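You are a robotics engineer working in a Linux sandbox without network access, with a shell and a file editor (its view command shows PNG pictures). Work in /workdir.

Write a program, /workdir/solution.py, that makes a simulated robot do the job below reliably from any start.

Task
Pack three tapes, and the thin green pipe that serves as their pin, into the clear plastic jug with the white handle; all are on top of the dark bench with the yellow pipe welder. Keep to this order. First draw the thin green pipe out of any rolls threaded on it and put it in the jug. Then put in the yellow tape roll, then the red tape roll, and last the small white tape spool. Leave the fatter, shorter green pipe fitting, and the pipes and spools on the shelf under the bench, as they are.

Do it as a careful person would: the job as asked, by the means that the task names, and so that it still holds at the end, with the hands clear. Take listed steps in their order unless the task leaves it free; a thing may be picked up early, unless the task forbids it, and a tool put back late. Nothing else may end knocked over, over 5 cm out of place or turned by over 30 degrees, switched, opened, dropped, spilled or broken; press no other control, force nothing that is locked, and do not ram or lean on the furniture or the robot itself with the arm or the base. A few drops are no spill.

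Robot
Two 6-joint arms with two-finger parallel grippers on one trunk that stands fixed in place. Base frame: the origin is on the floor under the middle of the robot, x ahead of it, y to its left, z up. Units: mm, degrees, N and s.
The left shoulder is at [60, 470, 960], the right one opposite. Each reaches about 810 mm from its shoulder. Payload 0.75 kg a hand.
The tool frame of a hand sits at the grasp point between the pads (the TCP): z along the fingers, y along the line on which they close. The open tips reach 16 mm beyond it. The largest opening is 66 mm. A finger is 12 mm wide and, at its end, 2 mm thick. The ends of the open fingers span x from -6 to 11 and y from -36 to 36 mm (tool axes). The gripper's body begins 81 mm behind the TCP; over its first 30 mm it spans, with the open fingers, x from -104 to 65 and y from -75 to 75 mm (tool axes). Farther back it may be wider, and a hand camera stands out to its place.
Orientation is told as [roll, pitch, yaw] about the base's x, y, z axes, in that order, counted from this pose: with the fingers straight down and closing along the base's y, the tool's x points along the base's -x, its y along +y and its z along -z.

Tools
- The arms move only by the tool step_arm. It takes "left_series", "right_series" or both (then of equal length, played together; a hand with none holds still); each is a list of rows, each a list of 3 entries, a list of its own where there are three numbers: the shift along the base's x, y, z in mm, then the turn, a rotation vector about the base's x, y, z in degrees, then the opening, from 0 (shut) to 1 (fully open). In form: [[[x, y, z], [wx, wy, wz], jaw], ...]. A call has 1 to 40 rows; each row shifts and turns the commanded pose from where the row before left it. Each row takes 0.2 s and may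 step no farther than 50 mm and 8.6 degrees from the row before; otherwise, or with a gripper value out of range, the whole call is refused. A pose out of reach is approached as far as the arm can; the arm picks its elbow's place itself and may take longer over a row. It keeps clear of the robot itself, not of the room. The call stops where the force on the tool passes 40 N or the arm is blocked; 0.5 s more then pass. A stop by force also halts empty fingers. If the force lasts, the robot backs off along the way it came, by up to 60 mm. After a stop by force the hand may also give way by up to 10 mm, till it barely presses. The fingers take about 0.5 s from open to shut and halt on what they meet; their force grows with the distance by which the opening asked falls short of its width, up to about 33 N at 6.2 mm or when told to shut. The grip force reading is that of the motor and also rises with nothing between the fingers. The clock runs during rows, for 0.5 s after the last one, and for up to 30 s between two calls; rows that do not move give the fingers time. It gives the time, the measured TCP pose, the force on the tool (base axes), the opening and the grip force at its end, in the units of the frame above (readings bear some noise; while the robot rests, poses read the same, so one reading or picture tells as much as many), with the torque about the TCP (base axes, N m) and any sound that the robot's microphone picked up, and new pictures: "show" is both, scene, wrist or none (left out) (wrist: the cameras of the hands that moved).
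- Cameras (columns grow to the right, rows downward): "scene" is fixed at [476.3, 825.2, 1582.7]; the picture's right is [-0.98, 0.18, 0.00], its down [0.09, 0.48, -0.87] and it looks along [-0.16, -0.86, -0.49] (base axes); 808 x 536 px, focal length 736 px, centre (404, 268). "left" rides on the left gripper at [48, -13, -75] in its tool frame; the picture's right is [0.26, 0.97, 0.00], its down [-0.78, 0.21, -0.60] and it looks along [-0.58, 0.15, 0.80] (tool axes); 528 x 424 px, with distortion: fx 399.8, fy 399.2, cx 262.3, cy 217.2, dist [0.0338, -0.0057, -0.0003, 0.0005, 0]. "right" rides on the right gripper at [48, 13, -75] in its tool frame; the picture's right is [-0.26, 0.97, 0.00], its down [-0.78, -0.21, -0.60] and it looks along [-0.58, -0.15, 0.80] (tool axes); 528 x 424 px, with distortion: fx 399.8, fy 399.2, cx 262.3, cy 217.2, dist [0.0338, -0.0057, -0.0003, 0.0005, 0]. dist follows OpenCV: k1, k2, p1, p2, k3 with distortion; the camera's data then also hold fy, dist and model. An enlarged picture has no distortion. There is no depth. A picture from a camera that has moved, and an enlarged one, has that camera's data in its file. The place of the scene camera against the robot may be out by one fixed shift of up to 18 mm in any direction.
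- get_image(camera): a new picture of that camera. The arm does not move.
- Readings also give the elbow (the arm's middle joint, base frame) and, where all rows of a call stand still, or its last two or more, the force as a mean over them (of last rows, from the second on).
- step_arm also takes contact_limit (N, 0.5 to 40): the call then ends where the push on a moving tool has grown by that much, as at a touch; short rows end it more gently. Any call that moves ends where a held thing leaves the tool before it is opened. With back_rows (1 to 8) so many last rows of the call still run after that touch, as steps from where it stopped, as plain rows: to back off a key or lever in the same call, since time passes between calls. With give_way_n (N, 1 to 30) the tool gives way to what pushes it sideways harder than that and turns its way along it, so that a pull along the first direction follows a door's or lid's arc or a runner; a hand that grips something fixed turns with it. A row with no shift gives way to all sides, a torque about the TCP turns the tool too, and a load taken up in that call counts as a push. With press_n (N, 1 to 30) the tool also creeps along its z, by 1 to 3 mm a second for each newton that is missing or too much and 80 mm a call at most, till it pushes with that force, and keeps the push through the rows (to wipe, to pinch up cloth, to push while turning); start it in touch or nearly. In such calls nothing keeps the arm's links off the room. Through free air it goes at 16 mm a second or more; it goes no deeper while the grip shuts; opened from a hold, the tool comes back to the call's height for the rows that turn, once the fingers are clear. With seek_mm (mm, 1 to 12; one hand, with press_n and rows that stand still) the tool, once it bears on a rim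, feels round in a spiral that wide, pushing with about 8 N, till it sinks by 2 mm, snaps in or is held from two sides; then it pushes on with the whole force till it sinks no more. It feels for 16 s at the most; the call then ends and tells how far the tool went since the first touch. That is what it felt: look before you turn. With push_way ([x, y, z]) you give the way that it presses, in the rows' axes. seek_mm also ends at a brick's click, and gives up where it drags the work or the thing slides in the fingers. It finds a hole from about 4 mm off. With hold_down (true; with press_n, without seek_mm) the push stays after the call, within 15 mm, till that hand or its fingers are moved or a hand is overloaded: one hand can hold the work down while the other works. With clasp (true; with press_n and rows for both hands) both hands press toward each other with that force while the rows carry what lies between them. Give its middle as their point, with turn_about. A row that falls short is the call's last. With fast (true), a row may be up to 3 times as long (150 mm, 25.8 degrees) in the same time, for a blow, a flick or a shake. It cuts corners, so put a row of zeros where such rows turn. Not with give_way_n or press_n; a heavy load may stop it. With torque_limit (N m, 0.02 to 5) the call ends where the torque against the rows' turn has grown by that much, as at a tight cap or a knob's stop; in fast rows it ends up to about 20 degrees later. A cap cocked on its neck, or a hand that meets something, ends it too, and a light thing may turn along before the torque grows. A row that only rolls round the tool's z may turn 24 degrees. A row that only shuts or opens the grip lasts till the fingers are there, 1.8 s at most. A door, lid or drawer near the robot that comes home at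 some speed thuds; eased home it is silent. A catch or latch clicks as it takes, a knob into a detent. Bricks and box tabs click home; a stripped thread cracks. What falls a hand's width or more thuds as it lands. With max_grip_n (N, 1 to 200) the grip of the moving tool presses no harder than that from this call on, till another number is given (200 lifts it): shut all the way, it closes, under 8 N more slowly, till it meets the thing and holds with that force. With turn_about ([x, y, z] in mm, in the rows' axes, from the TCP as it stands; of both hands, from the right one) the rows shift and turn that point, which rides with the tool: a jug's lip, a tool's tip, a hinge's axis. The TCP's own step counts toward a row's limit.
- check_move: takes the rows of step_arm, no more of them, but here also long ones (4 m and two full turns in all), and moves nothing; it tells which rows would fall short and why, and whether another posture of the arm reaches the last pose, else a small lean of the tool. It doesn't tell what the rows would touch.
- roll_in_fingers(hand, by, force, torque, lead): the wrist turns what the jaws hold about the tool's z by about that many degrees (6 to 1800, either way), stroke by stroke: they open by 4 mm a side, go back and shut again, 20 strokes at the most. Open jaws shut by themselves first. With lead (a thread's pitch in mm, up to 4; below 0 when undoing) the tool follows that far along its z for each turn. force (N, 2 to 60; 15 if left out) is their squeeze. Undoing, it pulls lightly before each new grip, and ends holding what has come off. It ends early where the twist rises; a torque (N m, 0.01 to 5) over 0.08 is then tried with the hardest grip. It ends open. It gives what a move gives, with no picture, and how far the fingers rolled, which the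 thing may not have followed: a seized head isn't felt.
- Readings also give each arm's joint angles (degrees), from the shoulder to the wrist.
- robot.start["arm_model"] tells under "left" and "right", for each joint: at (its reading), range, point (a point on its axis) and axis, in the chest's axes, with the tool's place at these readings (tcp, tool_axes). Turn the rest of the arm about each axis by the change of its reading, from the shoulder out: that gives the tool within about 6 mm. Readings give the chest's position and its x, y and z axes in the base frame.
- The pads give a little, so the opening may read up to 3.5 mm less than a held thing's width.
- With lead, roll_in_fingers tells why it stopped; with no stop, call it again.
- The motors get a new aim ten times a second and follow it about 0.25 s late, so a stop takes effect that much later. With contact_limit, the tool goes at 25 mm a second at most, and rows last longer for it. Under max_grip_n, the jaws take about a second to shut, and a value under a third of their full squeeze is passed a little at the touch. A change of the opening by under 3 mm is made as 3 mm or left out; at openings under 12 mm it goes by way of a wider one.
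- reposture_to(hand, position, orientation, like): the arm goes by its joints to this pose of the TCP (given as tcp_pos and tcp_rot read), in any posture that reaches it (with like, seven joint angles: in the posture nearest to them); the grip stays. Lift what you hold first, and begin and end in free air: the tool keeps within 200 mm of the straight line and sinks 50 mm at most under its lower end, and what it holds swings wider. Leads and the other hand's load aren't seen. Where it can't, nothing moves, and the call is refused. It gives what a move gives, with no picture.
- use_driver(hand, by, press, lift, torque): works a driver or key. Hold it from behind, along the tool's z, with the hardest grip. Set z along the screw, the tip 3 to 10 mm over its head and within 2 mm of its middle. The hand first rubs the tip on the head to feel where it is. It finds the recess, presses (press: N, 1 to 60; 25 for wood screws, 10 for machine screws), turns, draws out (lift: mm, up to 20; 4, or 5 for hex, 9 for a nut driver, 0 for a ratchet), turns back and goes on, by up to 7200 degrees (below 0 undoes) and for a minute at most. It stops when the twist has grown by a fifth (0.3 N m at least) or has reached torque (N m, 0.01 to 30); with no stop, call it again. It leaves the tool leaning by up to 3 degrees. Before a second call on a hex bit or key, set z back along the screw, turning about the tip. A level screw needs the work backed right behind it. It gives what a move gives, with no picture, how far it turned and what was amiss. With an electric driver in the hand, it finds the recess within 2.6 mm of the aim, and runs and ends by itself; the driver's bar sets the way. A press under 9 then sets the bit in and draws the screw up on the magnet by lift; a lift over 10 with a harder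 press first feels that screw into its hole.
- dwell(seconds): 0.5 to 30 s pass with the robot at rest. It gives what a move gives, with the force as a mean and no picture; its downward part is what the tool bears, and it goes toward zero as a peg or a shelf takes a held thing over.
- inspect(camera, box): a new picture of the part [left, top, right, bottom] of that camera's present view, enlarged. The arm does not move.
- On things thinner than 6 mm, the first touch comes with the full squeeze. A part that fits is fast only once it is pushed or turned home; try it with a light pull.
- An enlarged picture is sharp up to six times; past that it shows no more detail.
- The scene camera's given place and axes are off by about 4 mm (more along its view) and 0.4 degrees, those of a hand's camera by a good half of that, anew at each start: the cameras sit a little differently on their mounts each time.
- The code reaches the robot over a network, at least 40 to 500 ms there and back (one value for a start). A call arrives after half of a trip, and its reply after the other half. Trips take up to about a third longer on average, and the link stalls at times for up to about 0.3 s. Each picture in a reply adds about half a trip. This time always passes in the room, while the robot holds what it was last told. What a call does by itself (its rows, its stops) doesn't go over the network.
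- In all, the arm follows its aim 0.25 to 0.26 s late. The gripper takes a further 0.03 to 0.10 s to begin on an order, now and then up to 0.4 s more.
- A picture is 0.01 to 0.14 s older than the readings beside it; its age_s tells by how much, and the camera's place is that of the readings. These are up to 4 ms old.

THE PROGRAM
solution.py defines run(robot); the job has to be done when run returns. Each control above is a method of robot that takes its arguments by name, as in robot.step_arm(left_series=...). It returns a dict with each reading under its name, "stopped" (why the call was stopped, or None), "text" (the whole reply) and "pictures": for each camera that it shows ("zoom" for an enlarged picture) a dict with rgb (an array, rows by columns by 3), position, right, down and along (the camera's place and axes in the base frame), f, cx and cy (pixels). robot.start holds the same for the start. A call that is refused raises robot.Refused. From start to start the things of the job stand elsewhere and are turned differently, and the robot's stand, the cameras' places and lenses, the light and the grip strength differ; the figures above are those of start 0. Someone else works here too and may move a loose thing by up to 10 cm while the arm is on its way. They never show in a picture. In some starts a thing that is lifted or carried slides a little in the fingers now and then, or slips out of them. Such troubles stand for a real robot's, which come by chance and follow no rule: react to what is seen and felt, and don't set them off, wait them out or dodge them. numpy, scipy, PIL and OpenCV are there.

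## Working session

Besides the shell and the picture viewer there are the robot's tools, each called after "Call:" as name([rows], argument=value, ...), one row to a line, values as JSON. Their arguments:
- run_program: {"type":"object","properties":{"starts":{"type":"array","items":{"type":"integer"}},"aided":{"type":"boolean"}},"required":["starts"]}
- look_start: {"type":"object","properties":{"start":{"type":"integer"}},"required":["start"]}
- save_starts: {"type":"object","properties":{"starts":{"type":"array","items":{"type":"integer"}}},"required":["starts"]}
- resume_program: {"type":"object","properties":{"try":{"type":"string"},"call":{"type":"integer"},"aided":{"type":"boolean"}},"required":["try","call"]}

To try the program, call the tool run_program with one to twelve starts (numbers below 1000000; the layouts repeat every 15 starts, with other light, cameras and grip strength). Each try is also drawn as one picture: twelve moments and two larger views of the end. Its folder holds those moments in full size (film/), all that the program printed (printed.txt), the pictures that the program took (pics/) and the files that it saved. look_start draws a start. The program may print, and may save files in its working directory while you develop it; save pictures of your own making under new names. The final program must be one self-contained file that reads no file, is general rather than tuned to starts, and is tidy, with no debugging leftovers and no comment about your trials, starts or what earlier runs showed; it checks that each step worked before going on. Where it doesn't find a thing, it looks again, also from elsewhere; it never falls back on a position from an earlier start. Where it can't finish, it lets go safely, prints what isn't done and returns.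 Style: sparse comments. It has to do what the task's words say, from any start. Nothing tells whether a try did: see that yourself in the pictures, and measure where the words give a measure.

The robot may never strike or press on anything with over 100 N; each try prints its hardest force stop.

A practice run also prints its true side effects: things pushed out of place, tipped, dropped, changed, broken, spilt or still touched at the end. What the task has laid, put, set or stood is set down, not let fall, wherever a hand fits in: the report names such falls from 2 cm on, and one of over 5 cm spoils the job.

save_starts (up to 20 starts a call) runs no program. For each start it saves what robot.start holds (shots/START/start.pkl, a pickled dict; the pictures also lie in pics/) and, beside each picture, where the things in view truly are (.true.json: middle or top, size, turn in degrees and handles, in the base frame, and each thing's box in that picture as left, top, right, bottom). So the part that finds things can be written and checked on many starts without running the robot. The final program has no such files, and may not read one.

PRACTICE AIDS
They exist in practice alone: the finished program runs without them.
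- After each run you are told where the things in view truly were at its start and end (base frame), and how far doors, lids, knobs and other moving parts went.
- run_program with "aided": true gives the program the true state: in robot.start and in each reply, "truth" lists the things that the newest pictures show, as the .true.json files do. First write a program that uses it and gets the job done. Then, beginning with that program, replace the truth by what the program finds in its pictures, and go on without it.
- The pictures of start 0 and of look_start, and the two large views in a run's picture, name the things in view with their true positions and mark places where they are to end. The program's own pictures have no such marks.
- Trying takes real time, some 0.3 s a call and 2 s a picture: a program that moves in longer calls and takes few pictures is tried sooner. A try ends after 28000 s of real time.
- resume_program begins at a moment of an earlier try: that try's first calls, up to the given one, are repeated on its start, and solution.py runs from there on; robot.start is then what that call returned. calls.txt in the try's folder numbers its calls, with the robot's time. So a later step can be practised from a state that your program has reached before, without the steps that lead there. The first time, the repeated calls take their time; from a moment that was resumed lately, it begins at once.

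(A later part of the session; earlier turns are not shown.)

```bash
cd /workdir && cat src/d_world.py src/f_plan.py
```

```text
class Belief:
    """A Kalman filter over the things' poses, the bench's height and the arms' errors. An arm's error is made of
    the offsets of its joints, a part that drifts with its posture, and the error of its camera's mount."""

    DRIFT = np.repeat([2.5, 0.6], 3)
    ARM = np.r_[1.1, 0.3, 0.3, 2.8, 1.2, 1.9, DRIFT, np.repeat([1.8, 0.3], 3)]

    def __init__(self):
        doubts = {"left": self.ARM, "right": self.ARM, "bench": [30], **{name: np.zeros(6) for name in SHAPES}}
        parts = np.split(np.eye(sum(map(len, doubts.values()))), np.cumsum([len(d) for d in doubts.values()]))
        self.part = dict(zip(doubts, parts))
        self.spread = np.diag(np.concatenate(list(doubts.values())) ** 2.0)
        self.state, self.pose = 860 * self.part["bench"][0], {}

    def blur(self, part, keep, doubt):
        fade = 1 - (1 - keep) * part.sum(0)
        self.state, self.spread = fade * self.state, np.outer(fade, fade) * self.spread + part.T @ np.diag(np.square(doubt)) @ part

    def doubt(self, H):
        return np.sqrt(np.diag(H @ self.spread @ H.T))

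    def weight(self, H, information):
        return np.linalg.solve(information @ H @ self.spread @ H.T + np.eye(len(H)), information)

    def surprise(self, H, information, residual):
        return residual @ self.weight(H, information) @ residual

    def update(self, H, information, residual):
        gain = self.spread @ H.T @ self.weight(H, information)
        change = gain @ residual
        self.state, self.spread = self.state + change, self.spread - gain @ H @ self.spread
        self.spread = (self.spread + self.spread.T) / 2
        for name, (p, R) in self.pose.items():
            shift, turn = np.split(self.part[name] @ change, 2)
            self.pose[name] = p + shift, rotation(turn) @ R


class World:
    """What the robot knows of the bench, and the looking that keeps it up to date."""

    def __init__(self, robot):
        self.robot, self.reply, self.belief = robot, robot.start, Belief()
        self.pose, self.lost, self.resting, self.packed = self.belief.pose, set(SHAPES), set(), []
        self.arms = {side: Arm(self, side) for side in ("left", "right")}
        self.back, self.first_eye, self.home = 0, {}, {}

    @property
    def bench(self):
        return self.belief.part["bench"][0] @ self.belief.state

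    def other(self, arm):
        return self.arms["left" if arm.side == "right" else "right"]

    def loose(self):
        """The things that are neither held nor packed."""
        return [name for name in SHAPES if name not in self.packed and not any(name in arm.load for arm in self.arms.values())]

    def call(self, tool, **options):
        before = {arm: arm.read("joint angles") for arm in self.arms.values()}
        reply = getattr(self.robot, tool)(**options)
        self.reply = {**self.reply, **reply}
        for arm, angles in before.items():
            keep = np.exp(-length(arm.read("joint angles") - angles) / 250)
            self.belief.blur(self.belief.part[arm.side][6:12], keep, np.sqrt(1 - keep ** 2) * Belief.DRIFT)
            arm.error = self.errors(arm, 0) @ self.belief.state
        return reply

    def errors(self, arm, mount):
        """How the hand's error, or with mount that of its camera, follows from the filter's state."""
        return np.hstack([arm.jacobian(), np.eye(6), mount * np.kron(np.eye(2), arm.reading()[1])]) @ self.belief.part[arm.side]

    def place(self, name, pose, mm, degrees):
        self.pose[name] = pose
        self.belief.blur(self.belief.part[name], 0, np.repeat([mm, degrees], 3))
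        self.resting.discard(name)

    def touch(self, names, mm, degrees):
        for name in names:
            self.belief.blur(self.belief.part[name], 1, np.repeat([mm, degrees], 3))
            self.resting.discard(name)

    def drop(self, arm):
        """What has left a hand is to be sought on the bench below it."""
        poses = {name: carried(*arm.pose(), hold) for name, hold in arm.load.items()}
        fall = min(p[2] - SHAPES[name].rest_height(R) for name, (p, R) in poses.items()) - self.bench
        for name, (p, R) in poses.items():
            self.place(name, (p - fall * UP, R), 10, 8)
        self.lost.update(poses)
        arm.load = {}

    def distance_to(self, name):
        p, R = self.pose[name]
        return lambda q: SHAPES[name].distance((q - p) @ R)

    def obstacles(self, arm):
        """Behind the things the bench is taken to be full of tools. The fitting sits on a stand."""
        other = self.other(arm)
        yield "bench", lambda q: q[..., 2] - self.bench - (SHAPES["jug"].height if "jug" in self.lost else 0)
        yield "tools", lambda q: length(np.maximum(q[..., ::2] * [-1, 1] + [self.back, -self.bench - 100], 0))
        yield "arm", lambda q: other.whole_distance(q) - 8
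        for name in self.loose():
            if name == "fitting" and name in self.pose:
                yield name, lambda q: cylinder_distance(q - self.pose["fitting"][0] + 88 * UP, 26, -26, 200)
            elif name in self.pose:
                yield name, self.distance_to(name)

    def middle(self):
        """The point on the bench around which things are sought."""
        return np.r_[self.home["yellow"][:2] + [-15, 200] if "yellow" in self.home else [430, 0], self.bench + 60]

    def front(self):
        """How near to the robot the bench is known to reach."""
        return min(self.home["yellow"][0], self.home["jug"][0] - 12)

    def spots(self, height):
        """Places along the bench, no nearer to its edge than the stack or the jug was found."""
        x, y = self.home["yellow"][:2]
        return np.stack(grid(np.arange(x, max(self.front(), x - 45) - 1, -15), y + np.arange(-60, 370, 20.0), [height]), -1)

    def view(self, arm):
        view = View(self.call("get_image", camera=arm.side)["pictures"][arm.side])
        self.aim(view, arm)
        for sign in (-1, 1):
            view.cover(placed(finger_points(arm.read("gripper_width"), sign, FINGER[:5, 0]), *arm.pose()))
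        return view

    def aim(self, view, arm):
        for each in self.arms.values():
            each.error = self.errors(each, 0) @ self.belief.state
        shift, turn = np.split(self.errors(arm, 1) @ self.belief.state, 2)
        view.correct(arm.reading()[0], shift, rotation(turn))

    def screens(self, arm, name):
        """What may hide parts of a thing from a hand's camera. Whatever a roll lies on hides the pipe as well."""
        for each in self.arms.values():
            self.pose.update({thing: carried(*each.pose(), hold) for thing, hold in each.load.items()})
        solid = [k for k in self.pose if k not in (name, "jug", *self.packed, *self.lost)]
        screens = [self.distance_to(k) for k in solid] + [lambda q: self.other(arm).whole_distance(q) - 3]
        for p, R in (self.pose[k] for k in solid if k in ORDER[1:] and k in self.loose() and name == "pipe"):
            if abs(R[2, 2]) > 0.95:
                screens.append(lambda q, p=p: cylinder_distance(q - p + 30 * UP, 28, -28, 60))
        return screens

    def sensitivity(self, arm, name):
        lever = np.eye(6)
        lever[:3, 3:] = np.radians(np.cross(np.eye(3), self.pose[name][0] - arm.reading()[0])).T
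        return self.belief.part[name] - lever @ self.errors(arm, 1)

    def evidence(self, arm, name, sighting):
        p, R = self.pose[name]
        return self.sensitivity(arm, name), sighting.information, np.r_[sighting.p - p, turn_of(sighting.R @ R.T)]

    def track(self, view, arm, name):
        """A sighting where the thing is thought to be, or None, and whether the picture shows that it is not there.
        A middling match shows neither."""
        shape, (p, R), screens = SHAPES[name], self.pose[name], self.screens(arm, name)
        doubt = self.belief.doubt(self.sensitivity(arm, name))
        spread, best = np.clip(doubt[:3].max(), 8 if name == "jug" else 4, 20), 0
        for start in (view.nearby(shape, p, R, screens, spread), p):
            sighting = view.fit(shape, start, R, screens, np.clip(doubt[3:5].max(), 4, 12))
            best = max(best, sighting.match)
            if (sighting.match > (0.48 if shape.colour == "white" or name in self.lost else 0.4)
                    and self.belief.surprise(*self.evidence(arm, name, sighting)) < 25):
                return sighting if sighting.enough else None, False
        return None, not 0.33 < best < 0.55 and view.in_view(shape, p, R, screens, 2 * spread) > 0.55

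    def pin(self, view, screens):
        """The pipe, if it is seen to run through a roll."""
        for name, offset in (("yellow", 10), ("red", 28), ("white", 47)):
            if name in self.loose() and name not in self.lost:
                p, R = self.pose[name]
                for start in (p + offset * R[:, 2], p - offset * R[:, 2]):
                    sighting = view.fit(SHAPES["pipe"], start, R, screens, 3, 9)
                    floor = sighting.p[2] - SHAPES["pipe"].rest_height(sighting.R) - min(self.bench, p[2] - 45)
                    if sighting.match > 0.48 and sighting.enough and length(np.cross(sighting.p - p, R[:, 2])) < 14 and floor > -12:
                        return sighting

    def search(self, view, name, near, radius, screens=()):
        """The most convincing sighting of a thing on the bench around a point, or in the jug there."""
        shape, found, inside = SHAPES[name], [], radius < SHAPES["jug"].radius
        places = np.stack(grid(*[np.arange(-radius, radius, 4.0)] * 2, [0]), -1)
        places = places[length(places) < radius] + np.r_[near[:2], self.bench]
        framed = (abs(view.project(places) - view.centre) < view.centre + 40 / view.pixel(places)[:, None]).all(1)
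        places = places[framed & (unit(view.eye - places)[:, 2] > 0.3) & within_span(places)]
        leeway = 10 + 2 * self.belief.doubt(self.belief.part["bench"])[0]
        for order, (axes, floors) in enumerate(shape.stances() if len(places) else ()):
            floors = [0, 20, 40, 60] if inside else floors
            for p, R in view.guesses(shape, axes, floors, places, 8 if name == "jug" else 3):
                sighting = view.fit(shape, p, R, screens, 10 if order else 3, 9)
                floor, slack = sighting.p[2] - shape.rest_height(sighting.R) - self.bench, leeway + 15 * view.pixel(p)
                near_enough = length((sighting.p - near)[:2]) < radius + 30 and -slack < floor < max(floors) + 20 * (order > 0) + slack
                if near_enough and self.convincing(view, name, sighting, order, inside):
                    found.append((sighting.evidence - 0.06 * order - 0.08 * length((p - near)[:2]) / radius, sighting))
            if any(each.evidence > 0.3 for _, each in found):
                break
        best = max(found, key=lambda pair: pair[0])[1] if found else None
        return self.swivelled(view, best, screens) if best and name == "jug" else best

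    def swivelled(self, view, sighting, screens):
        """The handle alone hardly tells how the jug is turned, so other turns about it are tried."""
        jug = SHAPES["jug"]
        turned = rotation(np.array([-21, -14, -7, 7, 14, 21])[:, None] * UP) @ sighting.R
        fits = [view.fit(jug, sighting.p + (sighting.R - R) @ jug.mark, R, screens, 3) for R in turned]
        return max([sighting, *fits], key=lambda each: each.evidence)

    def convincing(self, view, name, sighting, order, inside):
        """Many bright strips look like the spool's side, and the two green things look like each other."""
        if not within_span(sighting.p):
            return False
        end_on = abs(unit(view.eye - sighting.p) @ sighting.R[:, 2])
        if name == "white" and end_on < 0.4 or name == "pipe" and end_on > 0.88:
            return False
        twin = {"pipe": "fitting", "fitting": "pipe"}.get(name)
        ray = view.eye + np.linspace(0.6, 1.4, 41)[:, None] * (sighting.p - view.eye)
        if twin in self.pose and twin not in self.lost and self.distance_to(twin)(ray).min() < 10:
            return False
        if name == "jug":
            return sighting.match > 0.48 and sighting.shown > 0.45 and angle_between(sighting.R[:, 2], UP) < 9
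        return sighting.match > (0.4 if inside else 0.54) and sighting.shown > (0.6 if order or name == "fitting" else 0.28)

    def rest(self, name):
        """A thing that seems to stand flat on the bench, or on rolls, is taken to do so exactly."""
        (p, R), part = self.pose[name], self.belief.part[name]
        axis = R[:, 2] * np.sign(R[2, 2])
        H, information = np.vstack([part[2] - self.belief.part["bench"], part[3:5]]), np.diag([0.7, 3, 3])
        residuals = [np.r_[self.bench + floor + SHAPES[name].height / 2 - p[2], np.degrees(np.cross(axis, UP))[:2]]
                     for floor in SHAPES[name].floors]
        likely = [r for r in residuals if self.belief.surprise(H, information, r) < 14]
        if len(likely) == 1 and axis[2] > 0.97 and name != "fitting":
            self.belief.update(H, information, likely[0])
            self.resting.add(name)

    def beneath(self, name):
        p = self.pose[name][0]
        return [k for k in ORDER[1:] if k in self.loose() and k in self.pose and length((self.pose[k][0] - p)[:2]) < 25
                and self.pose[k][0][2] < p[2] - 8]

    def threaded(self):
        """The rolls that the pipe runs through, from the top one down."""
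        if "pipe" not in self.pose or "pipe" in self.packed:
            return []
        axis = placed(np.arange(-55, 56, 5)[:, None] * UP, *self.pose["pipe"])
        poses = {name: self.pose[name] for name in ORDER[1:] if name in self.pose}
        names = [name for name, (p, R) in poses.items() if cylinder_distance((axis - p) @ R, 27, -27, 12).min() < 0]
        return sorted(names, key=lambda name: -poses[name][0][2])

    def lose(self, name):
        """What lay under a thing or ran through it is in doubt with it."""
        self.lost.update([name, *self.beneath(name) * (name in ORDER[1:]), *["pipe"] * (name in self.threaded()[:1])])

    def suppose_beneath(self, name):
        """A roll that lies high is taken to hide those that come later and have not been seen."""
        p, R = self.pose[name]
        for later in ORDER[ORDER.index(name) + 1:]:
            p = p - 18 * UP
            if p[2] > self.bench and later in self.lost and abs(R[2, 2]) > 0.95:
                self.place(later, (p, np.eye(3)), 5, 3)

    def sight(self, view, arm, name, near):
        """Follows a known thing in a picture. Seeks it where it ought to show and does not, or where it is wanted.
        A doubtful find counts only once it has been followed from another viewpoint."""
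        if name in self.pose:
            sighting, gone = self.track(view, arm, name)
            if sighting:
                return sighting
            if gone and name not in self.lost and name != "fitting":
                self.lose(name)
                near = near or (self.pose[name][0], 135)
        screens = self.screens(arm, name)
        pinned = name == "pipe" and name in self.lost and self.pin(view, screens)
        sighting = pinned or near and self.search(view, name, *near, screens)
        if not sighting or name not in self.lost and sighting.evidence < 0.22:
            return None
        if name not in self.lost:
            self.lose(name)
        if name == "jug":
            doubtful = sighting.evidence < 0.36 and length(sighting.p - self.home.get(name, 0)) > 30
        else:
            doubtful = name in self.home and not pinned
        self.first_eye[name] = view.eye if doubtful else np.zeros(3)
        self.place(name, (sighting.p, sighting.R), 40, 15)
        return sighting

    def accept(self, name):
        self.lost.discard(name)
        self.first_eye.pop(name, None)
        self.back = max(self.back, self.pose[name][0][0] + {"jug": 65, "fitting": 0}.get(name, 100))
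        if name not in self.resting:
            self.rest(name)
        if name in ORDER[1:]:
            self.suppose_beneath(name)
        if name not in self.home or length(self.home[name] - self.pose[name][0]) < 15:
            self.home[name] = self.pose[name][0]

    def look(self, arm, **wanted):
        """Takes a picture with a hand's camera and returns the things seen. Wanted ones come with a point and a radius."""
        view, seen = self.view(arm), []
        for name in sorted(self.loose(), key=lambda name: name in self.lost):
            sighting = self.sight(view, arm, name, wanted.get(name))
            if sighting:
                self.belief.update(*self.evidence(arm, name, sighting))
                if length(view.eye - self.first_eye.get(name, 0)) > 60:
                    self.accept(name)
                else:
                    self.lost.add(name)
                self.aim(view, arm)
                seen.append(name)
        for name in arm.load:
            sighting = self.track_held(view, arm, name)
            if sighting.match > 0.5 and sighting.shown > 0.25:
                arm.load[name] = held(*arm.pose(), (sighting.p, sighting.R))
                seen.append(name)
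        return seen

    def check(self, arm):
        """Looks, with the other hand if that is aloft, whether something has been moved."""
        before, other = {name: self.pose[name][0] for name in self.loose() if name not in self.lost}, self.other(arm)
        seen = self.look(other if other.aloft() else arm, **{name: (before[name], 135) for name in {"jug"} & set(before)})
        for name, p in before.items():
            if name == "jug" and name in self.lost or name in seen and length(self.pose[name][0] - p) > 16:
                raise Setback(f"the {name} one has been moved")

    def track_held(self, view, arm, name):
        shape, screens = SHAPES[name], self.screens(arm, name)
        p, R = self.pose[name]
        return view.fit(shape, view.nearby(shape, p, R, screens, 4), R, screens, 10)

    def in_jug(self, name):
        p, R = self.pose["jug"]
        offset = (self.pose[name][0] - p) @ R
        return length(offset[:2]) < SHAPES["jug"].radius - 8 and offset[2] < SHAPES["jug"].height / 2 - 20

    def hint(self, name):
        """Where the scene camera seems to see a thing."""
        view = View(self.call("get_image", camera="scene")["pictures"]["scene"])
        sighting = self.search(view, name, self.middle(), 420)
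        return sighting.p if sighting else None
class Poses:
    """Hand poses to choose from, with the opening they need and a cost for their own kind."""

    def __init__(self, p, R, opening, cost):
        self.p, self.R, self.opening, self.cost = p, R, opening, cost

    def rated(self, arm, brush, ignore=()):
        return self.cost + arm.rate(self.p, self.R, self.opening, brush, ignore)

    def rated_at(self, shifts, arm):
        """The costs if the thing stood elsewhere and the other arm were out of the way."""
        p, R = (shifts[:, None] + self.p).reshape(-1, 3), np.tile(self.R, (len(shifts), 1, 1))
        return self.cost + arm.rate(p, R, self.opening, ("bench",), ORDER + ("arm",)).reshape(len(shifts), -1)


def upward(R):
    """Axes for a ring whose z points up rather than down and whose x runs downhill."""
    z = R[:, 2] * (1 if R[2, 2] >= 0 else -1)
    x = unit(np.cross(np.cross(UP, z), z)) if z[2] < 0.9999 else np.array([1.0, 0, 0])
    return np.stack([x, np.cross(z, x), z], -1)


def grasps(world, name):
    """The pipe is taken across near an end, a roll by its wall, the spool across, and either by its faces when on edge."""
    shape, (centre, axes) = SHAPES[name], world.pose[name]
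    axes = upward(axes)
    middle, headings = (shape.radius + shape.hole) / 2, np.arange(0, 360, 15)
    if name == "pipe":
        lying = axes[2, 2] < 0.8
        heading, tilt, end, spin = grid(headings, [25, 35, 45, 60, 75, 90] if lying else [15, 25, 35, 45, 55, 65],
                                        [-1, 1] if lying else [1], [0, 180] if lying else [0])
        R = hand_axes(heading, np.where(end > 0, tilt, 180 - tilt), spin)
        at, opening, cost = end[:, None] * (shape.height / 2 - 13) * UP, 38, ((tilt - 42) / 24) ** 2
    elif axes[2, 2] < 0.6:
        heading, spin = grid(headings, [-90, 90])
        R = hand_axes(heading, 90, spin)
        at, opening, cost = -(middle - 4) * level(heading), shape.height + 26, 0 * heading
    elif shape.radius > 29:
        heading, tilt, side = grid(headings, [0, 10, 20, 30, 40], [-1, 1])
        R = hand_axes(heading, tilt)
        at, opening, cost = side[:, None] * middle * R[:, :, 1] + (shape.height / 2 - 6.5) * UP, 38, over(tilt, 15, 14)
    else:
        heading, tilt = grid(headings, [0, 10, 20, 30, 40, 50])
        R = hand_axes(heading, tilt)
        at, opening, cost = np.zeros((len(R), 3)) + UP, 66, over(tilt, 15, 20)
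    p, R = centre + (at - R @ [3.3, 0, 9]) @ axes.T, axes @ R
    tips = np.vstack([finger_points(opening, sign, [16]) for sign in (-1, 1)])
    low = np.maximum(world.bench + 2 - placed(tips, p, R)[..., 2].min(1), 0)
    for roll in set(ORDER[1:]) - world.lost if name == "pipe" else ():
        cost = cost + over(world.distance_to(roll)(p + R @ [3.3, 0, 9]), 22, -3)
    cost = cost + over(low, 1, 2) + over(angle_between(R[:, :, 2], -UP), 50, 12)
    return Poses(p + low[:, None] * UP, R, opening, np.where(low < 7, cost, np.inf))


def forks(world):
    """The open fingertips lie on the top roll, one on either side of the pipe."""
    name = world.threaded()[0]
    heading, tilt = grid(np.arange(0, 360, 7.5), [58, 66, 74])
    R = hand_axes(heading, tilt)
    top = world.pose[name][0] + SHAPES[name].height / 2 * UP
    top[:2] = (2 * top[:2] + world.pose["pipe"][0][:2]) / 3
    return Poses(top - R @ [9, 0, 13], R, 46, over(tilt, 66, -14))


def teamwork(puller, holder, shifts, fork=None):
    """The cost of each fork pose together with each grasp of the pipe, for each shift of the stack."""
    world, pull = puller.world, grasps(puller.world, "pipe")
    if fork:
        holding = np.zeros((1, 1))
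    else:
        fork = forks(world)
        ready = Poses(fork.p + 40 * unit(0.3 * UP - fork.R[:, :, 2]), fork.R, fork.opening, 0)
        holding = fork.rated_at(shifts, holder) + ready.rated_at(shifts, holder) / 2
    pulling = pull.rated_at(shifts, puller) + pull.rated_at(shifts + 50 * UP, puller) / 2
    pulling += over(length(world.pose["pipe"][0] + shifts - puller.shoulder), 600, 80)[:, None]
    able = np.flatnonzero(np.isfinite(pulling).any(0))
    tips, rest = puller.points(pull.opening)
    points, grace = placed(np.vstack([tips, rest]), pull.p[able], pull.R[able]), np.r_[[14] * len(tips), [-4] * len(rest)]
    together = np.full((len(fork.p), len(pull.p)), np.inf)
    for k in np.flatnonzero(np.isfinite(holding).any(0) & (len(able) > 0)):
        gaps = [holder.distance(points + lift * UP, fork.p[k], fork.R[k], fork.opening) + grace for lift in (0, 45, 90)]
        together[k, able] = crowding(np.min(gaps, (0, 2)))
    return holding[:, :, None] + pulling[:, None] + together


def landings(world, name, hold, axes, places, costs):
    """Hand poses that stand a held thing on the bench at one of some places, with its axes as given but for a turn."""
    place, angle = grid(np.arange(len(places)), np.arange(-180, 180, 7.5))
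    R = rotation(angle[:, None] * UP) @ axes @ hold[1].T
    centre = places[place] * [1, 1, 0] + (world.bench + SHAPES[name].rest_height(axes)) * UP
    return Poses(centre - R @ hold[0], R, 20, costs[place] + (angle / 120) ** 2)


def erect(hold, axes):
    """Axes that stand the pipe on the end away from the hand."""
    top = axes[:, 2] * -np.sign(hold[0] @ hold[1][:, 2])
    return rotation(unit(np.cross(top, UP)) * angle_between(top, UP)) @ axes


def release(arm, name, hold, opening):
    """The pose that lets a held thing farthest down into the jug, and its cost. The pipe goes in aslant, so that
    it does not stay standing and catch a roll."""
    jug, shape = SHAPES["jug"], SHAPES[name]
    foot = arm.world.pose["jug"][0] - jug.height / 2 * UP
    heading, tilt, spin = grid(heading_of(foot - arm.shoulder) + np.arange(-40, 41, 20), np.arange(0, 81, 5),
                               np.arange(-75, 76, 25) if name == "pipe" else [0])
    R = hand_axes(heading, tilt, spin)
    R = R[np.isfinite(arm.strain(np.tile(foot + 120 * UP - 25 * unit(foot - arm.shoulder), (len(R), 1)), R))]
    offsets = np.stack(grid(*[np.arange(-24, 25, 6.0)] * 2, [0]), -1)
    offsets = offsets[length(offsets) < 25]
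    hand = np.vstack([finger_points(opening, sign, np.arange(16, -74, -8.0), 3) for sign in (-1, 1)] + [arm.body[arm.body[:, 2] > -135]])
    best = np.inf, None, None
    for axes in R:
        thing, parts = placed(shape.points, *hold) @ axes.T, hand @ axes.T
        p = offsets - axes @ hold[0] * [1, 1, 0]
        needs = [jug.lowest(length((p[:, None] + q)[..., :2]), margin) - q[:, 2] for q, margin in ((thing, 7), (parts, 9))]
        p[:, 2] = np.hstack(needs).max(1)
        inside = length((p[:, None] + thing)[..., :2]).max(1) < jug.radius - jug.wall - 9
        cost = (p[:, 2] + thing[:, 2].min() - jug.floor) / 25 + arm.strain(foot + p, np.tile(axes, (len(p), 1, 1)))
        if name == "pipe":
            axis = upward(axes @ hold[1])[:, 2]
            base, way = (offsets - shape.height / 2 * axis)[:, :2], unit(axis[:2])
            run = np.sqrt(np.maximum((base @ way) ** 2 + jug.foot ** 2 - dot(base, base), 0)) - base @ way
            cost += over(run, 82, -8) + over(angle_between(axis, UP), 30, -5)
        cost = np.where(inside, cost + over(length(offsets), 0, 40), np.inf)
        if cost.min() < best[0]:
            best = cost.min(), foot + p[cost.argmin()], axes
    return best


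def lookouts(arm, target, turn):
    """Poses from which the hand's camera sees a point between its open fingers."""
    swing, slope, away = grid(np.arange(-75, 76, 15), [15, 25, 35, 45, 55], [310, 370, 430, 500])
    heading = heading_of(target - arm.shoulder) + swing
    R = hand_axes(heading, slope - 31)
    ray = np.sin(np.radians(slope))[:, None] * level(heading) - np.cos(np.radians(slope))[:, None] * UP
    p = target - away[:, None] * ray - R @ (arm.eye * [1, 0, 1])
    cost = ((swing - turn) / 25) ** 2 + ((slope - 42) / 15) ** 2 + ((away - 370) / 60) ** 2
    return Poses(p, R, 66, cost + over(p[:, 2], arm.world.bench + 280, 20) + over(p[:, 2], arm.world.bench + 200, -25))


def hidden(arm, poses, points, claims):
    """The share of some points that each lookout misses: out of frame, or behind its fingers or the other hand."""
    other, eye = arm.world.other(arm), poses.p + poses.R @ arm.eye
    rays = unit((points - eye[:, None]) @ poses.R)
    gaps = arm.distance(arm.eye + np.arange(50, 131, 10)[:, None, None, None] * rays, np.zeros(3), np.eye(3), 66).min(0)
    missed = np.maximum(ramp(gaps, 9, 2), ramp(angle_between(rays, arm.gaze), 24, 30))
    lines = points + np.linspace(0.1, 0.7, 10)[:, None, None, None] * (eye[:, None] - points)
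    for pose in claims:
        missed = np.maximum(missed, 0.4 * (other.whole_distance(lines, pose).min(0) < 8))
    return missed.mean(1)


def path_into_jug(arm, name, hold, opening):
    """The pose over the jug's rim and the one at which a held thing is let go."""
    _, p, R = release(arm, name, hold, opening)
    if p is None:
        raise Setback(f"the {arm.side} hand cannot reach into the jug")
    tips = np.vstack([placed(SHAPES[name].points, *hold), arm.points(opening)[0]])
    lowest = tips[(tips @ R[2]).argmin()]
    lift = max(arm.world.bench + SHAPES["jug"].height + 25 - (p + R @ lowest)[2], 0) * UP
    axes = arm.within_reach(p + lift, R)
    return (p + lift + (R - axes) @ lowest, axes), (p, R)
```

```bash
cd /workdir && cat src/b_shapes.py src/c_view.py; cat build.sh; cat src/z_dev.py 2>/dev/null || cat z_dev.py; cat ed.py; cat sm.py
```

```text
def cylinder_distance(q, radius, hole, height):
    r = np.hypot(q[..., 0], q[..., 1])
    a, b = np.maximum(r - radius, hole - r), abs(q[..., 2]) - height / 2
    return np.hypot(np.maximum(a, 0), np.maximum(b, 0)) + np.minimum(np.maximum(a, b), 0)


def box_points(box, step):
    q = np.stack(grid(*(np.linspace(lo, hi, int((hi - lo) / step) + 2) for lo, hi in box.T)), -1)
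    return q[((q == box[0]) | (q == box[1])).any(1)]


def circle(radius, z, step):
    n = max(8, int(2 * np.pi * radius / step))
    out = level(np.arange(n) * 360 / n)
    return radius * out + z * UP, np.cross(UP, out), out, 2 * np.pi * radius / n


def side_lines(eye, low, high, height, step):
    n = max(2, int(height / step))
    t = np.tile((np.arange(n) + 0.5) / n, 2)
    radius = low + (high - low) * (eye[:, 2] / height + 0.5)
    cosine = radius / np.maximum(np.hypot(eye[:, 0], eye[:, 1]), 1e-6)
    half = np.degrees(np.arccos(np.clip(cosine, -1, 1)))
    out = level(heading_of(eye)[:, None] + half[:, None] * np.repeat([-1, 1], n))
    q = (low + (high - low) * t)[:, None] * out + (t[:, None] - 0.5) * height * UP
    return q, unit((high - low) * out + height * UP), out, height / n * (cosine < 1)[:, None]


def join(eye, parts, clear_parts):
    """Outline points, their outward normals across the view, their lengths, and which are of clear plastic."""
    points, normals, lengths, clear = [], [], [], []
    for k, (q, along, out, ds) in enumerate(parts):
        across = np.cross(along, unit(eye[:, None] - q))
        points.append(np.broadcast_to(q, across.shape))
        normals.append(unit(across) * np.sign(dot(across, out))[..., None])
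        lengths.append(ds * length(across))
        clear.append(np.full(across.shape[1], k < clear_parts))
    return np.hstack(points), np.hstack(normals), np.hstack(lengths), np.hstack(clear)


class Ring:
    """A roll, spool or pipe: a hollow cylinder about its own z."""

    def __init__(self, colour, radius, hole, height, core, floors):
        self.colour, self.radius, self.hole, self.height, self.core, self.floors = colour, radius, hole, height, core, floors
        self.mark, self.mark_size = np.zeros(3), radius
        self.points = np.vstack([circle(radius, z, 12)[0] for z in np.linspace(-0.5, 0.5, int(height / 20) + 2) * height])

    def distance(self, q):
        return cylinder_distance(q, self.radius, self.hole, self.height)

    def rest_height(self, R):
        return self.height / 2 * abs(R[..., 2, 2]) + self.radius * length(R[..., 2, :2])

    def stances(self):
        """Ways to stand, the likeliest first: axes, and the heights over the bench of what it may stand on."""
        slim = self.height > 2 * self.radius
        return [(np.eye(3)[None], self.floors), (euler(np.arange(0, 180, 10), 90, 0), [0, 18] if slim else [0]),
                (euler(*grid(np.arange(0, 360, 20), [30, 50, 72] if slim else [18, 36, 65]), 0), [0])]

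    def outline(self, eye, step):
        parts = [side_lines(eye, self.radius, self.radius, self.height, step)]
        for end in (-1, 1):
            q, along, out, ds = circle(self.radius, end * self.height / 2, step)
            cap = end * eye[:, None, 2] > self.height / 2
            wall = dot(out, eye[:, None] - q) > 0
            parts.append((q, along, out + end * UP, ds * (cap != wall)))
        if self.core:
            q, along, out, ds = circle(self.core, 0, step)
            face = np.sign(eye[:, None, 2:]) * self.height / 2 * UP
            facing = (abs(eye[:, 2:]) - self.height / 2) / length(eye)[:, None]
            parts.append((q + face, along, -out, ds * ramp(facing, 0.1, 0.3)))
        return join(eye, parts, 0)


class Jug:
    """A clear, slightly conical beaker with a white handle toward its own x."""

    colour, radius, foot, height, wall, floor, tube = "white", 58.4, 51.0, 150.0, 2.0, 4.0, 6.0
    handle = np.array([[58, 0, 53.8], [83, 0, 53.8], [90, 0, 51], [93, 0, 43], [93, 0, -25],
                       [90, 0, -33], [83, 0, -36.2], [55, 0, -36.2]], float)
    points = np.vstack([circle(radius, height / 2, 20)[0], circle(foot, -height / 2, 20)[0], handle])
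    mark, mark_size, floors = handle[3:5].mean(0), tube, [0]

    def stances(self):
        return [(euler(np.arange(0, 360, 12), 0, 0), self.floors)]

    def rest_height(self, R):
        return self.height / 2 * R[..., 2, 2]

    def distance(self, q):
        lo, hi = self.handle.min(0) - self.tube, self.handle.max(0) + self.tube
        grip = length(q - np.clip(q, [0, lo[1], -self.height / 2], hi))
        return np.minimum(cylinder_distance(q, self.radius, -self.radius, self.height), grip)

    def lowest(self, off_axis, margin):
        """How far over its foot a point can be let down, this far from the axis."""
        wall = (off_axis + margin + self.wall - self.foot) / (self.radius - self.foot) * self.height
        return np.clip(wall, self.floor, self.height + margin)

    def outline(self, eye, step):
        foot, rim = self.foot - self.wall / 2, self.radius - self.wall / 2
        body = [side_lines(eye, foot, rim, self.height, step), circle(rim, self.height / 2, step)]
        q, along, out, ds = circle(foot, -self.height / 2, step)
        body.append((q, along, out, ds * (dot(out, eye[:, None] - q) > 0)))
        lengths = np.r_[0, np.cumsum(length(np.diff(self.handle, axis=0)))]
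        s = np.arange(step / 4, lengths[-1], step / 2)
        line = np.stack([np.interp(s, lengths, c) for c in self.handle.T], -1)
        along = unit(np.gradient(line, axis=0))
        out = unit(np.cross(along, eye[:, None] - line))
        return join(eye, body + [(line + k * self.tube * out, along, k * out, step / 2) for k in (-1, 1)], len(body))


class Fitting(Ring):
    def stances(self):
        return super().stances()[:1]


SHAPES = {"jug": Jug(),
          "yellow": Ring("yellow", 31, 16, 19, 20.3, [0, 17.7, 36]),
          "pipe": Ring("green", 9.9, 6.5, 110, None, [0]),
          "red": Ring("red", 31, 16, 19, 20.3, [0, 17.2, 36]),
          "white": Ring("white", 28, 10, 16.5, 12.5, [0, 19, 38]),
          "fitting": Fitting("green", 20, 12, 24, None, [0, 20, 40, 60, 80])}

# A finger's cross-sections in tool axes: z, least x, greatest x, inner and outer face beyond half the opening.
FINGER = np.array([[16, -2, 9, 0, 2], [0, -6.5, 12, 0.5, 9], [-20, -14, 17, 2.5, 17],
                   [-45, -25, 27, 5, 26], [-55, -26, 28, 6, 27], [-73, -19, 19, 6, 27]], float)
FINGER_BOXES = [np.array([[a[1], a[3], a[0] - 12], [a[2], a[4], a[0] + 10]]) for a in FINGER[1:5]]
# The right hand's rail, cameras, motor and wrist as boxes in tool axes.
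HAND = np.array([[[-22, -75, -96], [22, 75, -73]], [[20, -1, -100], [66, 27, -70]], [[-115, -22, -134], [-20, 22, -92]],
                 [[-38, -38, -135], [32, 38, -96]], [[-32, -34, -225], [32, 34, -135]]], float)


def finger_points(opening, sign, heights, across=2):
    z, u, v = grid(heights, np.linspace(0, 1, across), [0, 1])
    x0, x1, inner, outer = (np.interp(-z, -FINGER[:, 0], c) for c in FINGER.T[1:])
    return np.stack([x0 + u * (x1 - x0), sign * (opening / 2 + inner + v * (outer - inner)), z], -1)
class View:
    """One picture with its colour maps."""

    def __init__(self, picture):
        rgb = picture["rgb"].astype(np.float32)
        self.f, self.centre = picture["f"], np.array([picture["cx"], picture["cy"]], float)
        if picture.get("dist") is not None:
            K = np.array([[self.f, 0, picture["cx"]], [0, picture["fy"], picture["cy"]], [0, 0, 1]])
            square = K.copy()
            square[1, 1] = self.f
            maps = cv2.initUndistortRectifyMap(K, np.array(picture["dist"]), None, square, rgb.shape[1::-1], cv2.CV_32FC1)
            rgb = cv2.remap(rgb, *maps, cv2.INTER_LINEAR, borderMode=cv2.BORDER_REPLICATE)
        self.eye = np.array(picture["position"], float)
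        self.axes = Rotation.from_matrix(np.transpose([picture[k] for k in ("right", "down", "along")])).as_matrix()
        self.told = self.eye, self.axes
        self.rgb = cv2.GaussianBlur(rgb, (0, 0), 0.8)
        hue, sat, val = cv2.split(cv2.cvtColor(self.rgb / 255, cv2.COLOR_RGB2HSV))
        vivid = ramp(val, 0.05, 0.12)
        self.colour = {
            "yellow": ramp(hue, 31, 41) * ramp(hue, 85, 70) * ramp(sat, 0.33, 0.52) * vivid,
            "red": ramp(abs((hue + 178) % 360 - 180), 18, 10) * ramp(sat, 0.42, 0.62) * vivid,
            "green": ramp(hue, 85, 108) * ramp(hue, 180, 163) * ramp(sat, 0.19, 0.35) * vivid,
            "white": np.log(self.rgb.min(2) + 12) / 0.5}
        self.pale = ramp(sat, 0.42, 0.3)
        self.light = np.log(self.rgb.mean(2) + 25)
        self.open = np.zeros(hue.shape, np.float32)
        self.open[2:-2, 2:-2] = 1

    def correct(self, pivot, shift, turn):
        self.eye, self.axes = pivot + shift + turn @ (self.told[0] - pivot), turn @ self.told[1]

    def project(self, points):
        q = (points - self.eye) @ self.axes
        return self.centre + self.f * q[..., :2] / np.maximum(q[..., 2:], 1)

    def ray(self, uv):
        q = (np.asarray(uv, float) - self.centre) / self.f
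        return np.concatenate([q, np.ones_like(q[..., :1])], -1) @ self.axes.T

    def pixel(self, point):
        return np.maximum((point - self.eye) @ self.axes[:, 2], 20) / self.f

    def cover(self, points):
        """Masks a finger. Its place in the picture is known only roughly, so its darkness marks the edge."""
        points, hull, square = points[(points - self.eye) @ self.axes[:, 2] > 8], np.zeros_like(self.open), np.ones((29, 29))
        cv2.fillConvexPoly(hull, cv2.convexHull(np.clip(self.project(points), -9000, 9000).astype(np.int32)), 1)
        dark = self.light < np.median(self.light[hull > 0]) + 0.45
        self.open *= 1 - cv2.dilate(np.maximum(cv2.erode(hull, square), cv2.dilate(hull, square) * dark), square[:5, :5])

    def sample(self, image, points):
        uv = self.project(points).astype(np.float32)
        flat = np.resize(uv, (-(-uv.size // 2048), 1024, 2))
        values = cv2.remap(image, flat, None, cv2.INTER_LINEAR)
        return values.reshape(-1, *image.shape[2:])[:uv.size // 2].reshape(uv.shape[:-1] + image.shape[2:])

    def colour_step(self, colour, inner, outer):
        step = self.sample(self.colour[colour], inner) - self.sample(self.colour[colour], outer)
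        return np.clip(step, 0, 1) * (self.sample(self.pale, inner) if colour == "white" else 1)

    def outline(self, shape, p, R, step):
        q, n, span, clear = shape.outline(np.einsum("nji,nj->ni", R, self.eye - p), step)
        back = R.transpose(0, 2, 1)
        return p[:, None] + q @ back, n @ back, span, clear

    def exposed(self, shape, p, R, others, step):
        """The outline at one pose, and which of its points no other thing hides."""
        q, n, span, clear = self.outline(shape, p[None], R[None], step)
        keep = span[0] > 0
        q, n, span, clear = q[0, keep], n[0, keep], span[0, keep], clear[keep]
        bare = np.ones(len(q), bool)
        sight = q[:, None] + unit(self.eye - q)[:, None] * np.geomspace(3, max(length(self.eye - p) - 40, 10), 36)[:, None]
        for distance in others:
            bare &= distance(sight).min(1) > -0.7
        return q, n, span, clear, bare

    def in_view(self, shape, p, R, others, spread):
        """The least share of the coloured outline that shows, over shifts across the line of sight."""
        shares = []
        for shift in frame_along(p - self.eye).T[[0, 1, 0, 1]] * spread * np.c_[[1, 1, -1, -1]]:
            q, _, span, clear, bare = self.exposed(shape, p + shift, R, others, 6)
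            shares.append((span * bare * self.sample(self.open, q))[~clear].sum() / (span[~clear].sum() + 1e-6))
        return min(shares)

    def score(self, colour, q, n, span, gap):
        seen = span * self.sample(self.open, q + gap * n) * self.sample(self.open, q - gap * n)
        hits = seen * self.colour_step(colour, q - gap * n, q + gap * n)
        return hits.sum(-1) / (0.6 * seen.sum(-1) + 0.4 * span.sum(-1) + 1e-6)

    def scores(self, shape, p, R, gap):
        """How well each of many rough poses matches the picture."""
        scores = []
        for k in range(0, len(p), 2000):
            q, n, span, clear = self.outline(shape, p[k:k + 2000], R[k:k + 2000], 12)
            scores.append(self.score(shape.colour, q[:, ~clear], n[:, ~clear], span[:, ~clear], gap))
        return np.concatenate(scores)

    def blobs(self, shape, points):
        """How much a spot of a shape's colour and size stands out at each point."""
        image, values = self.colour[shape.colour], np.zeros(len(points))
        sizes = np.exp2(np.log2(shape.mark_size / self.pixel(points)).round())
        for size in np.unique(sizes[sizes < 200]):
            shrink = max(1.0, size / 4)
            small = cv2.resize(image, None, fx=1 / shrink, fy=1 / shrink, interpolation=cv2.INTER_AREA)
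            near, wide = (cv2.GaussianBlur(small, (0, 0), k * size / shrink) for k in (0.7, 2.2))
            values[sizes == size] = self.sample(cv2.resize(near - wide, image.shape[::-1]), points[sizes == size])
        return values

    def guesses(self, shape, axes, floors, places, count):
        """The best rough poses over places on the bench, each apart from the others."""
        marks = np.vstack([places + (floor + shape.rest_height(axes).mean() + shape.mark[2]) * UP for floor in floors])
        strength = self.blobs(shape, marks)
        best = np.argsort(-strength)[:min(18000 // len(axes), 5000, (strength > 0.015).sum())]
        if len(best):
            mark, R = grid(best, np.arange(len(axes)))
            rise = shape.rest_height(axes) - shape.rest_height(axes).mean()
            p, R = marks[mark] + rise[R, None] * UP - axes[R] @ shape.mark, axes[R]
            score = self.scores(shape, p, R, max(3.0, 1.5 * self.pixel(marks[best[0]])))
            for _ in range(count):
                k = score.argmax()
                if score[k] > 0.12:
                    yield p[k], R[k]
                score[length(p - p[k]) < 15] = 0

    def nearby(self, shape, p, R, others, spread):
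        """The best match among shifts across the line of sight."""
        q, n, span, clear, bare = self.exposed(shape, p, R, others, 6)
        keep, stride = bare & ~clear, max(1.5, spread / 5)
        if not keep.any():
            return p
        steps = np.arange(-np.ceil(3 * spread / stride), np.ceil(3 * spread / stride) + 1) * stride
        shifts = np.stack(grid(steps, steps, [0]), -1) @ frame_along(p - self.eye).T
        score = self.score(shape.colour, q[keep] + shifts[:, None], n[keep], span[keep], max(stride, 1.5 * self.pixel(p)))
        return p + shifts[(score - 0.012 * (length(shifts) / spread) ** 2).argmax()]

    def edges(self, shape, p, R, reach, others):
        """Edge strength along the normals of a shape's outline."""
        pixel = self.pixel(p)
        q, n, span, clear, bare = self.exposed(shape, p, R, others, max(2.5, 2 * pixel))
        stride = max(0.35 * pixel, reach / 40)
        t = np.arange(-np.ceil(reach / stride), np.ceil(reach / stride) + 1) * stride
        at = q[:, None] + t[:, None] * n[:, None]
        near, far = max(0.8 * pixel, stride) * n[:, None], max(2 * pixel, 0.9) * n[:, None]
        slope = np.linalg.norm(self.sample(self.rgb, at + near) - self.sample(self.rgb, at - near), axis=-1)
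        strength = self.colour_step(shape.colour, at - far, at + far) * ramp(slope, 2, 10)
        if clear.any():
            faint = abs(self.sample(self.light, at + near) - self.sample(self.light, at - near))
            slope[clear] = faint[clear]
            strength[clear] = 0.6 * ramp(faint[clear], 0.008, 0.05)
        peak = np.zeros(slope.shape, bool)
        peak[:, 1:-1] = (slope[:, 1:-1] > slope[:, :-2]) & (slope[:, 1:-1] >= slope[:, 2:])
        free = self.sample(self.open, at + far) * self.sample(self.open, at - far)
        return q, n, t, strength * peak * free, span * bare * free[:, len(t) // 2], span, clear

    def fit(self, shape, p, R, others=(), sway=4.0, reach=6.0):
        """Refines a pose on the picture's edges; sway is the doubt about its tilt in degrees."""
        start, R0, pixel = p, R, self.pixel(p)
        doubt = np.diag(1 / np.square([40, 40, 40, sway, sway, 30]))
        for width in np.geomspace(max(reach, 4 * pixel), max(1.5, 2.5 * pixel), 4):
            pose = p, R
            q, n, t, strength, seen, span, clear = self.edges(shape, p, R, width, others)
            J = np.hstack([n, np.radians(np.cross(q - p, n))])
            own = np.kron(np.eye(2), R)
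            prior, pull = own @ doubt @ own.T, np.r_[start - p, turn_of(R0 @ R.T)]
            change = np.zeros(6)
            for sigma in np.geomspace(width / 1.5, width / 4, 6):
                like = strength ** 2 * np.exp(-0.5 * ((t - (J @ change)[:, None]) / sigma) ** 2)
                mass = like.sum(1)
                weight = seen / 10 * mass / (mass + 0.15) / (0.25 + 0.25 * pixel ** 2)
                information = J.T @ (weight[:, None] * J)
                change = np.linalg.solve(information + prior, J.T @ (weight * (like @ t) / (mass + 1e-9)) + prior @ pull)
            p, R = p + change[:3], rotation(change[3:]) @ R
        miss, close = abs(t - (J @ change)[:, None]), max(0.8, 1.2 * pixel)
        hit = (strength * (miss < close)).max(1, initial=0)
        if clear.any():
            _, _, t, strength, *_ = self.edges(shape, *pose, 8 * close, others)
            hit -= clear * 0.7 * (strength * (abs(t) > 2 * close)).sum(1) / 6
        match = [(hit * seen)[part].sum() / (seen[part].sum() + 1e-6) for part in (~clear, clear)]
        shown = [seen[part].sum() / (span[part].sum() + 1e-6) for part in (~clear, clear)]
        noise = np.diag(np.repeat([0.4 + pixel ** 2, 0.5], 3))
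        noise[:3, :3] += np.outer(p - self.eye, p - self.eye) / 80 ** 2
        return Sighting(p, R, np.linalg.solve(np.eye(6) + information @ noise, information), match, shown, seen[~clear].sum() / pixel)


class Sighting:
    """A fitted pose. Match and shown are shares of the coloured outline, and of the clear one."""

    def __init__(self, p, R, information, match, shown, pixels):
        self.p, self.R, self.information = p, R, information
        self.enough = shown[0] > 0.3 or pixels > 170
        self.shown = np.mean(shown) if shown[1] > 0 else shown[0]
        self.match = match[0]
        if shown[1] > 0:
            self.match = (shown[0] * match[0] + shown[1] * min(2 * match[1], 0.75)) / (shown[0] + shown[1])
        self.evidence = (self.match - 0.3) * self.shown
#!/bin/bash
cd /workdir
python3 - "$@" <<'P'
import sys,glob
files=sorted(glob.glob('src/[a-z]_*.py'))
if 'stub' in sys.argv: files=sorted([f for f in files if '/d_' not in f]+['stub/d_world.py'],key=lambda f:f.split('/')[1])
text='\n\n\n'.join(open(f).read().strip('\n') for f in files)+'\n'
if 'final' not in sys.argv: text+=open('z_dev.py').read()
open('solution.py','w').write(text)
compile(text,'solution.py','exec')
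P


import pickle as _pk, time as _tm, traceback as _tb
_LOG = open("log.txt", "w")
_CALLS = []; _LOOKS = {}
np.set_printoptions(precision=1, suppress=True, linewidth=200)
def log(*a):
    print(*a, file=_LOG, flush=True)
def _short(rep):
    out = []
    for t in rep.get("truth", []):
        k = {"short water pipe": "P", "plastic jug": "J", "insulating tape": "T", "thread tape": "W"}.get(t["name"])
        if k: out.append("%s%d,%d,%d/%d" % (k, *t["centre"], t.get("tilt", 0)))
    return " ".join(out)
_call = World.call
def _logged_call(self, tool, **o):
    rep = _call(self, tool, **o)
    keep = {k: v for k, v in rep.items() if k != "pictures"}
    keep["pictures"] = {c: {k: v for k, v in p.items() if k != "rgb"} for c, p in rep.get("pictures", {}).items()}
    _CALLS.append((tool, o, keep, dict(self.pose), {s: dict(a.load) for s, a in self.arms.items()}))
    n = len(_CALLS)
    if tool == "step_arm":
        for s in ("left", "right"):
            if s + "_series" in o:
                rows = o[s + "_series"]
                log("   ", n, s[0], rep["time_s"], len(rows), np.sum([r[0] for r in rows], 0), "->", np.array(rep[s + "_tcp_pos"]), np.array(rep[s + "_tcp_rot"]), "F", np.array(rep[s + "_wrist_force"]).round(), "w", rep[s + "_gripper_width"], rep["stopped"] or "", *[l[:200] for l in rep["text"].split("\n") if "out of reach" in l])
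    else:
        log("   ", n, tool, o, _short(rep))
    return rep
World.call = _logged_call
def _fmt(x):
    if isinstance(x, Arm): return x.side
    if isinstance(x, np.ndarray) and x.shape == (3, 3): return "R(%d,%d)" % (heading_of(x[:, 2] - 0.05 * x[:, 0]), angle_between(x[:, 2], -UP))
    if isinstance(x, np.ndarray) and x.ndim == 2: return str(x[:1]) + ".."
    if isinstance(x, (tuple, list)): return "(" + " ".join(_fmt(y) for y in x) + ")"
    if callable(x): return x.__name__
    return str(x)
def _wrap(cls, name, result=False):
    f = getattr(cls, name, None)
    if f is None: return
    def g(self, *a, **k):
        log(name, *([self.side] if cls is Arm else []), *[_fmt(x) for x in a], *[f"{x}={_fmt(y)}" for x, y in k.items()])
        try:
            r = f(self, *a, **k)
        except Setback as e:
            log("SETBACK in", name, e); raise
        if result: log(" =>", name, _fmt(r))
        return r
    setattr(cls, name, g)
for _n in ("watch", "pick", "move_stack", "draw_pipe", "put_in_jug", "let_go", "find", "pack", "recover", "set_down", "pull"): _wrap(Job, _n)
for _n in ("approach", "team", "better_places", "packer", "in_jug"): _wrap(Job, _n, True)
for _n in ("travel", "settle", "bear", "withdraw"): _wrap(Arm, _n)
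pass
_wrap(World, "check"); _wrap(Job, "make_room"); _wrap(Job, "confirm", True); _wrap(World, "hint", True)
_look, _fit = World.look, View.fit
def _logged_look(self, arm, **w):
    state = _pk.loads(_pk.dumps((self.belief.state, self.belief.spread, self.pose, self.lost, self.resting, self.packed, self.back, w, {s: (a.load, a.jaw, a.error) for s, a in self.arms.items()})))
    _LOOKS[len(_CALLS) + 1] = state
    seen = _look(self, arm, **w)
    tilt = lambda R: angle_between(R[:, 2] * np.sign(R[2, 2]), UP)
    log("     saw", *["%s%d,%d,%d/%d%s" % (n[0], *self.pose[n][0], tilt(self.pose[n][1]), "" if n in self.resting else "*") for n in seen], "lost", "".join(sorted(n[0] for n in self.lost)), "b%.0f" % self.bench, "err", arm.error, *["%s%s/%d" % (n[0], h[0], angle_between(h[1][:, 2] * np.sign(h[1][2, 2]), UP)) for n, h in arm.load.items()])
    return seen
World.look = _logged_look
_run = run
def run(robot):
    t0 = _tm.process_time()
    s = robot.start
    _CALLS.append(None); _CALLS.pop()
    try:
        _run(robot)
    except Exception:
        log(_tb.format_exc()); print(_tb.format_exc()[-300:])
    finally:
        keep = {k: v for k, v in s.items() if k != "pictures"}
        keep["pictures"] = {c: {k: v for k, v in p.items() if k != "rgb"} for c, p in s.get("pictures", {}).items()}
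        _pk.dump([("start", {}, keep, {}, {})] + _CALLS, open("calls.pkl", "wb"))
        _pk.dump(_LOOKS, open("looks.pkl", "wb"))
        log("cpu", round(_tm.process_time() - t0), "calls", len(_CALLS))
def sub(f,a,b):
    f=f if '/' in f or f.endswith('.py') else __import__('glob').glob(f'src/{f}_*.py')[0]
    t=open(f).read(); assert t.count(a)==1,(f,t.count(a),a); open(f,'w').write(t.replace(a,b))
def cut(f,a,b,new):
    """replaces from the start of a up to (not including) b"""
    f=f if '/' in f or f.endswith('.py') else __import__('glob').glob(f'src/{f}_*.py')[0]
    t=open(f).read(); assert t.count(a)==1,(f,t.count(a),a); i=t.index(a); j=t.index(b,i+1) if b else len(t); open(f,'w').write(t[:i]+new+t[j:])
# one summary per run: setbacks, moved things, pull, end state, jug match
import sys,glob,re,pickle,numpy as np
for f in sorted(glob.glob(f'runs/{sys.argv[1]}*/log.txt')):
    L=open(f).read().split('\n'); n=0; out=[]; last=''; pulls=0; inpull=False
    for l in L:
        m=re.match(r'\s+(\d+) ',l)
        if m: n=int(m[1])
        if l.startswith('SETBACK') and not last.startswith('SETBACK'): out.append(f'\n    [{n}] '+l[11:130])
        if l.startswith('FAULT '): out.append(f'\n  !![{n}] '+l)
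        if l.startswith('Traceback'): out.append('\n    CRASH '+' '.join(L[-5:-2])[-300:])
        if l.startswith(('find','move_stack')): out.append(f"{l[:l.index('[')-1] if '[' in l else l}@{n}")
        if l.startswith('pull'): inpull=True; pulls=0
        if inpull and l.startswith('bear') and '-0. -0.' not in l: pulls+=1
        if inpull and l.startswith(('settle','SETBACK')): inpull=False; out.append(f'pull{pulls}')
        if l.startswith(' => packer'): out.append(l.split()[-1][0].upper())
        if l.startswith('confirm'): conf=l.split()[-1][0]; ok=False
        if l.startswith('     saw') and 'conf' in dir() and re.search(rf' {conf}\d',l.split('lost')[0]): ok=True
        if l.startswith(' => confirm'): out.append(conf+('+' if ok else '?')+('' if 'True' in l else 'OUT'))
        last=l
    print(f.split('/')[1][4:],' '.join(out),L[-2])
```

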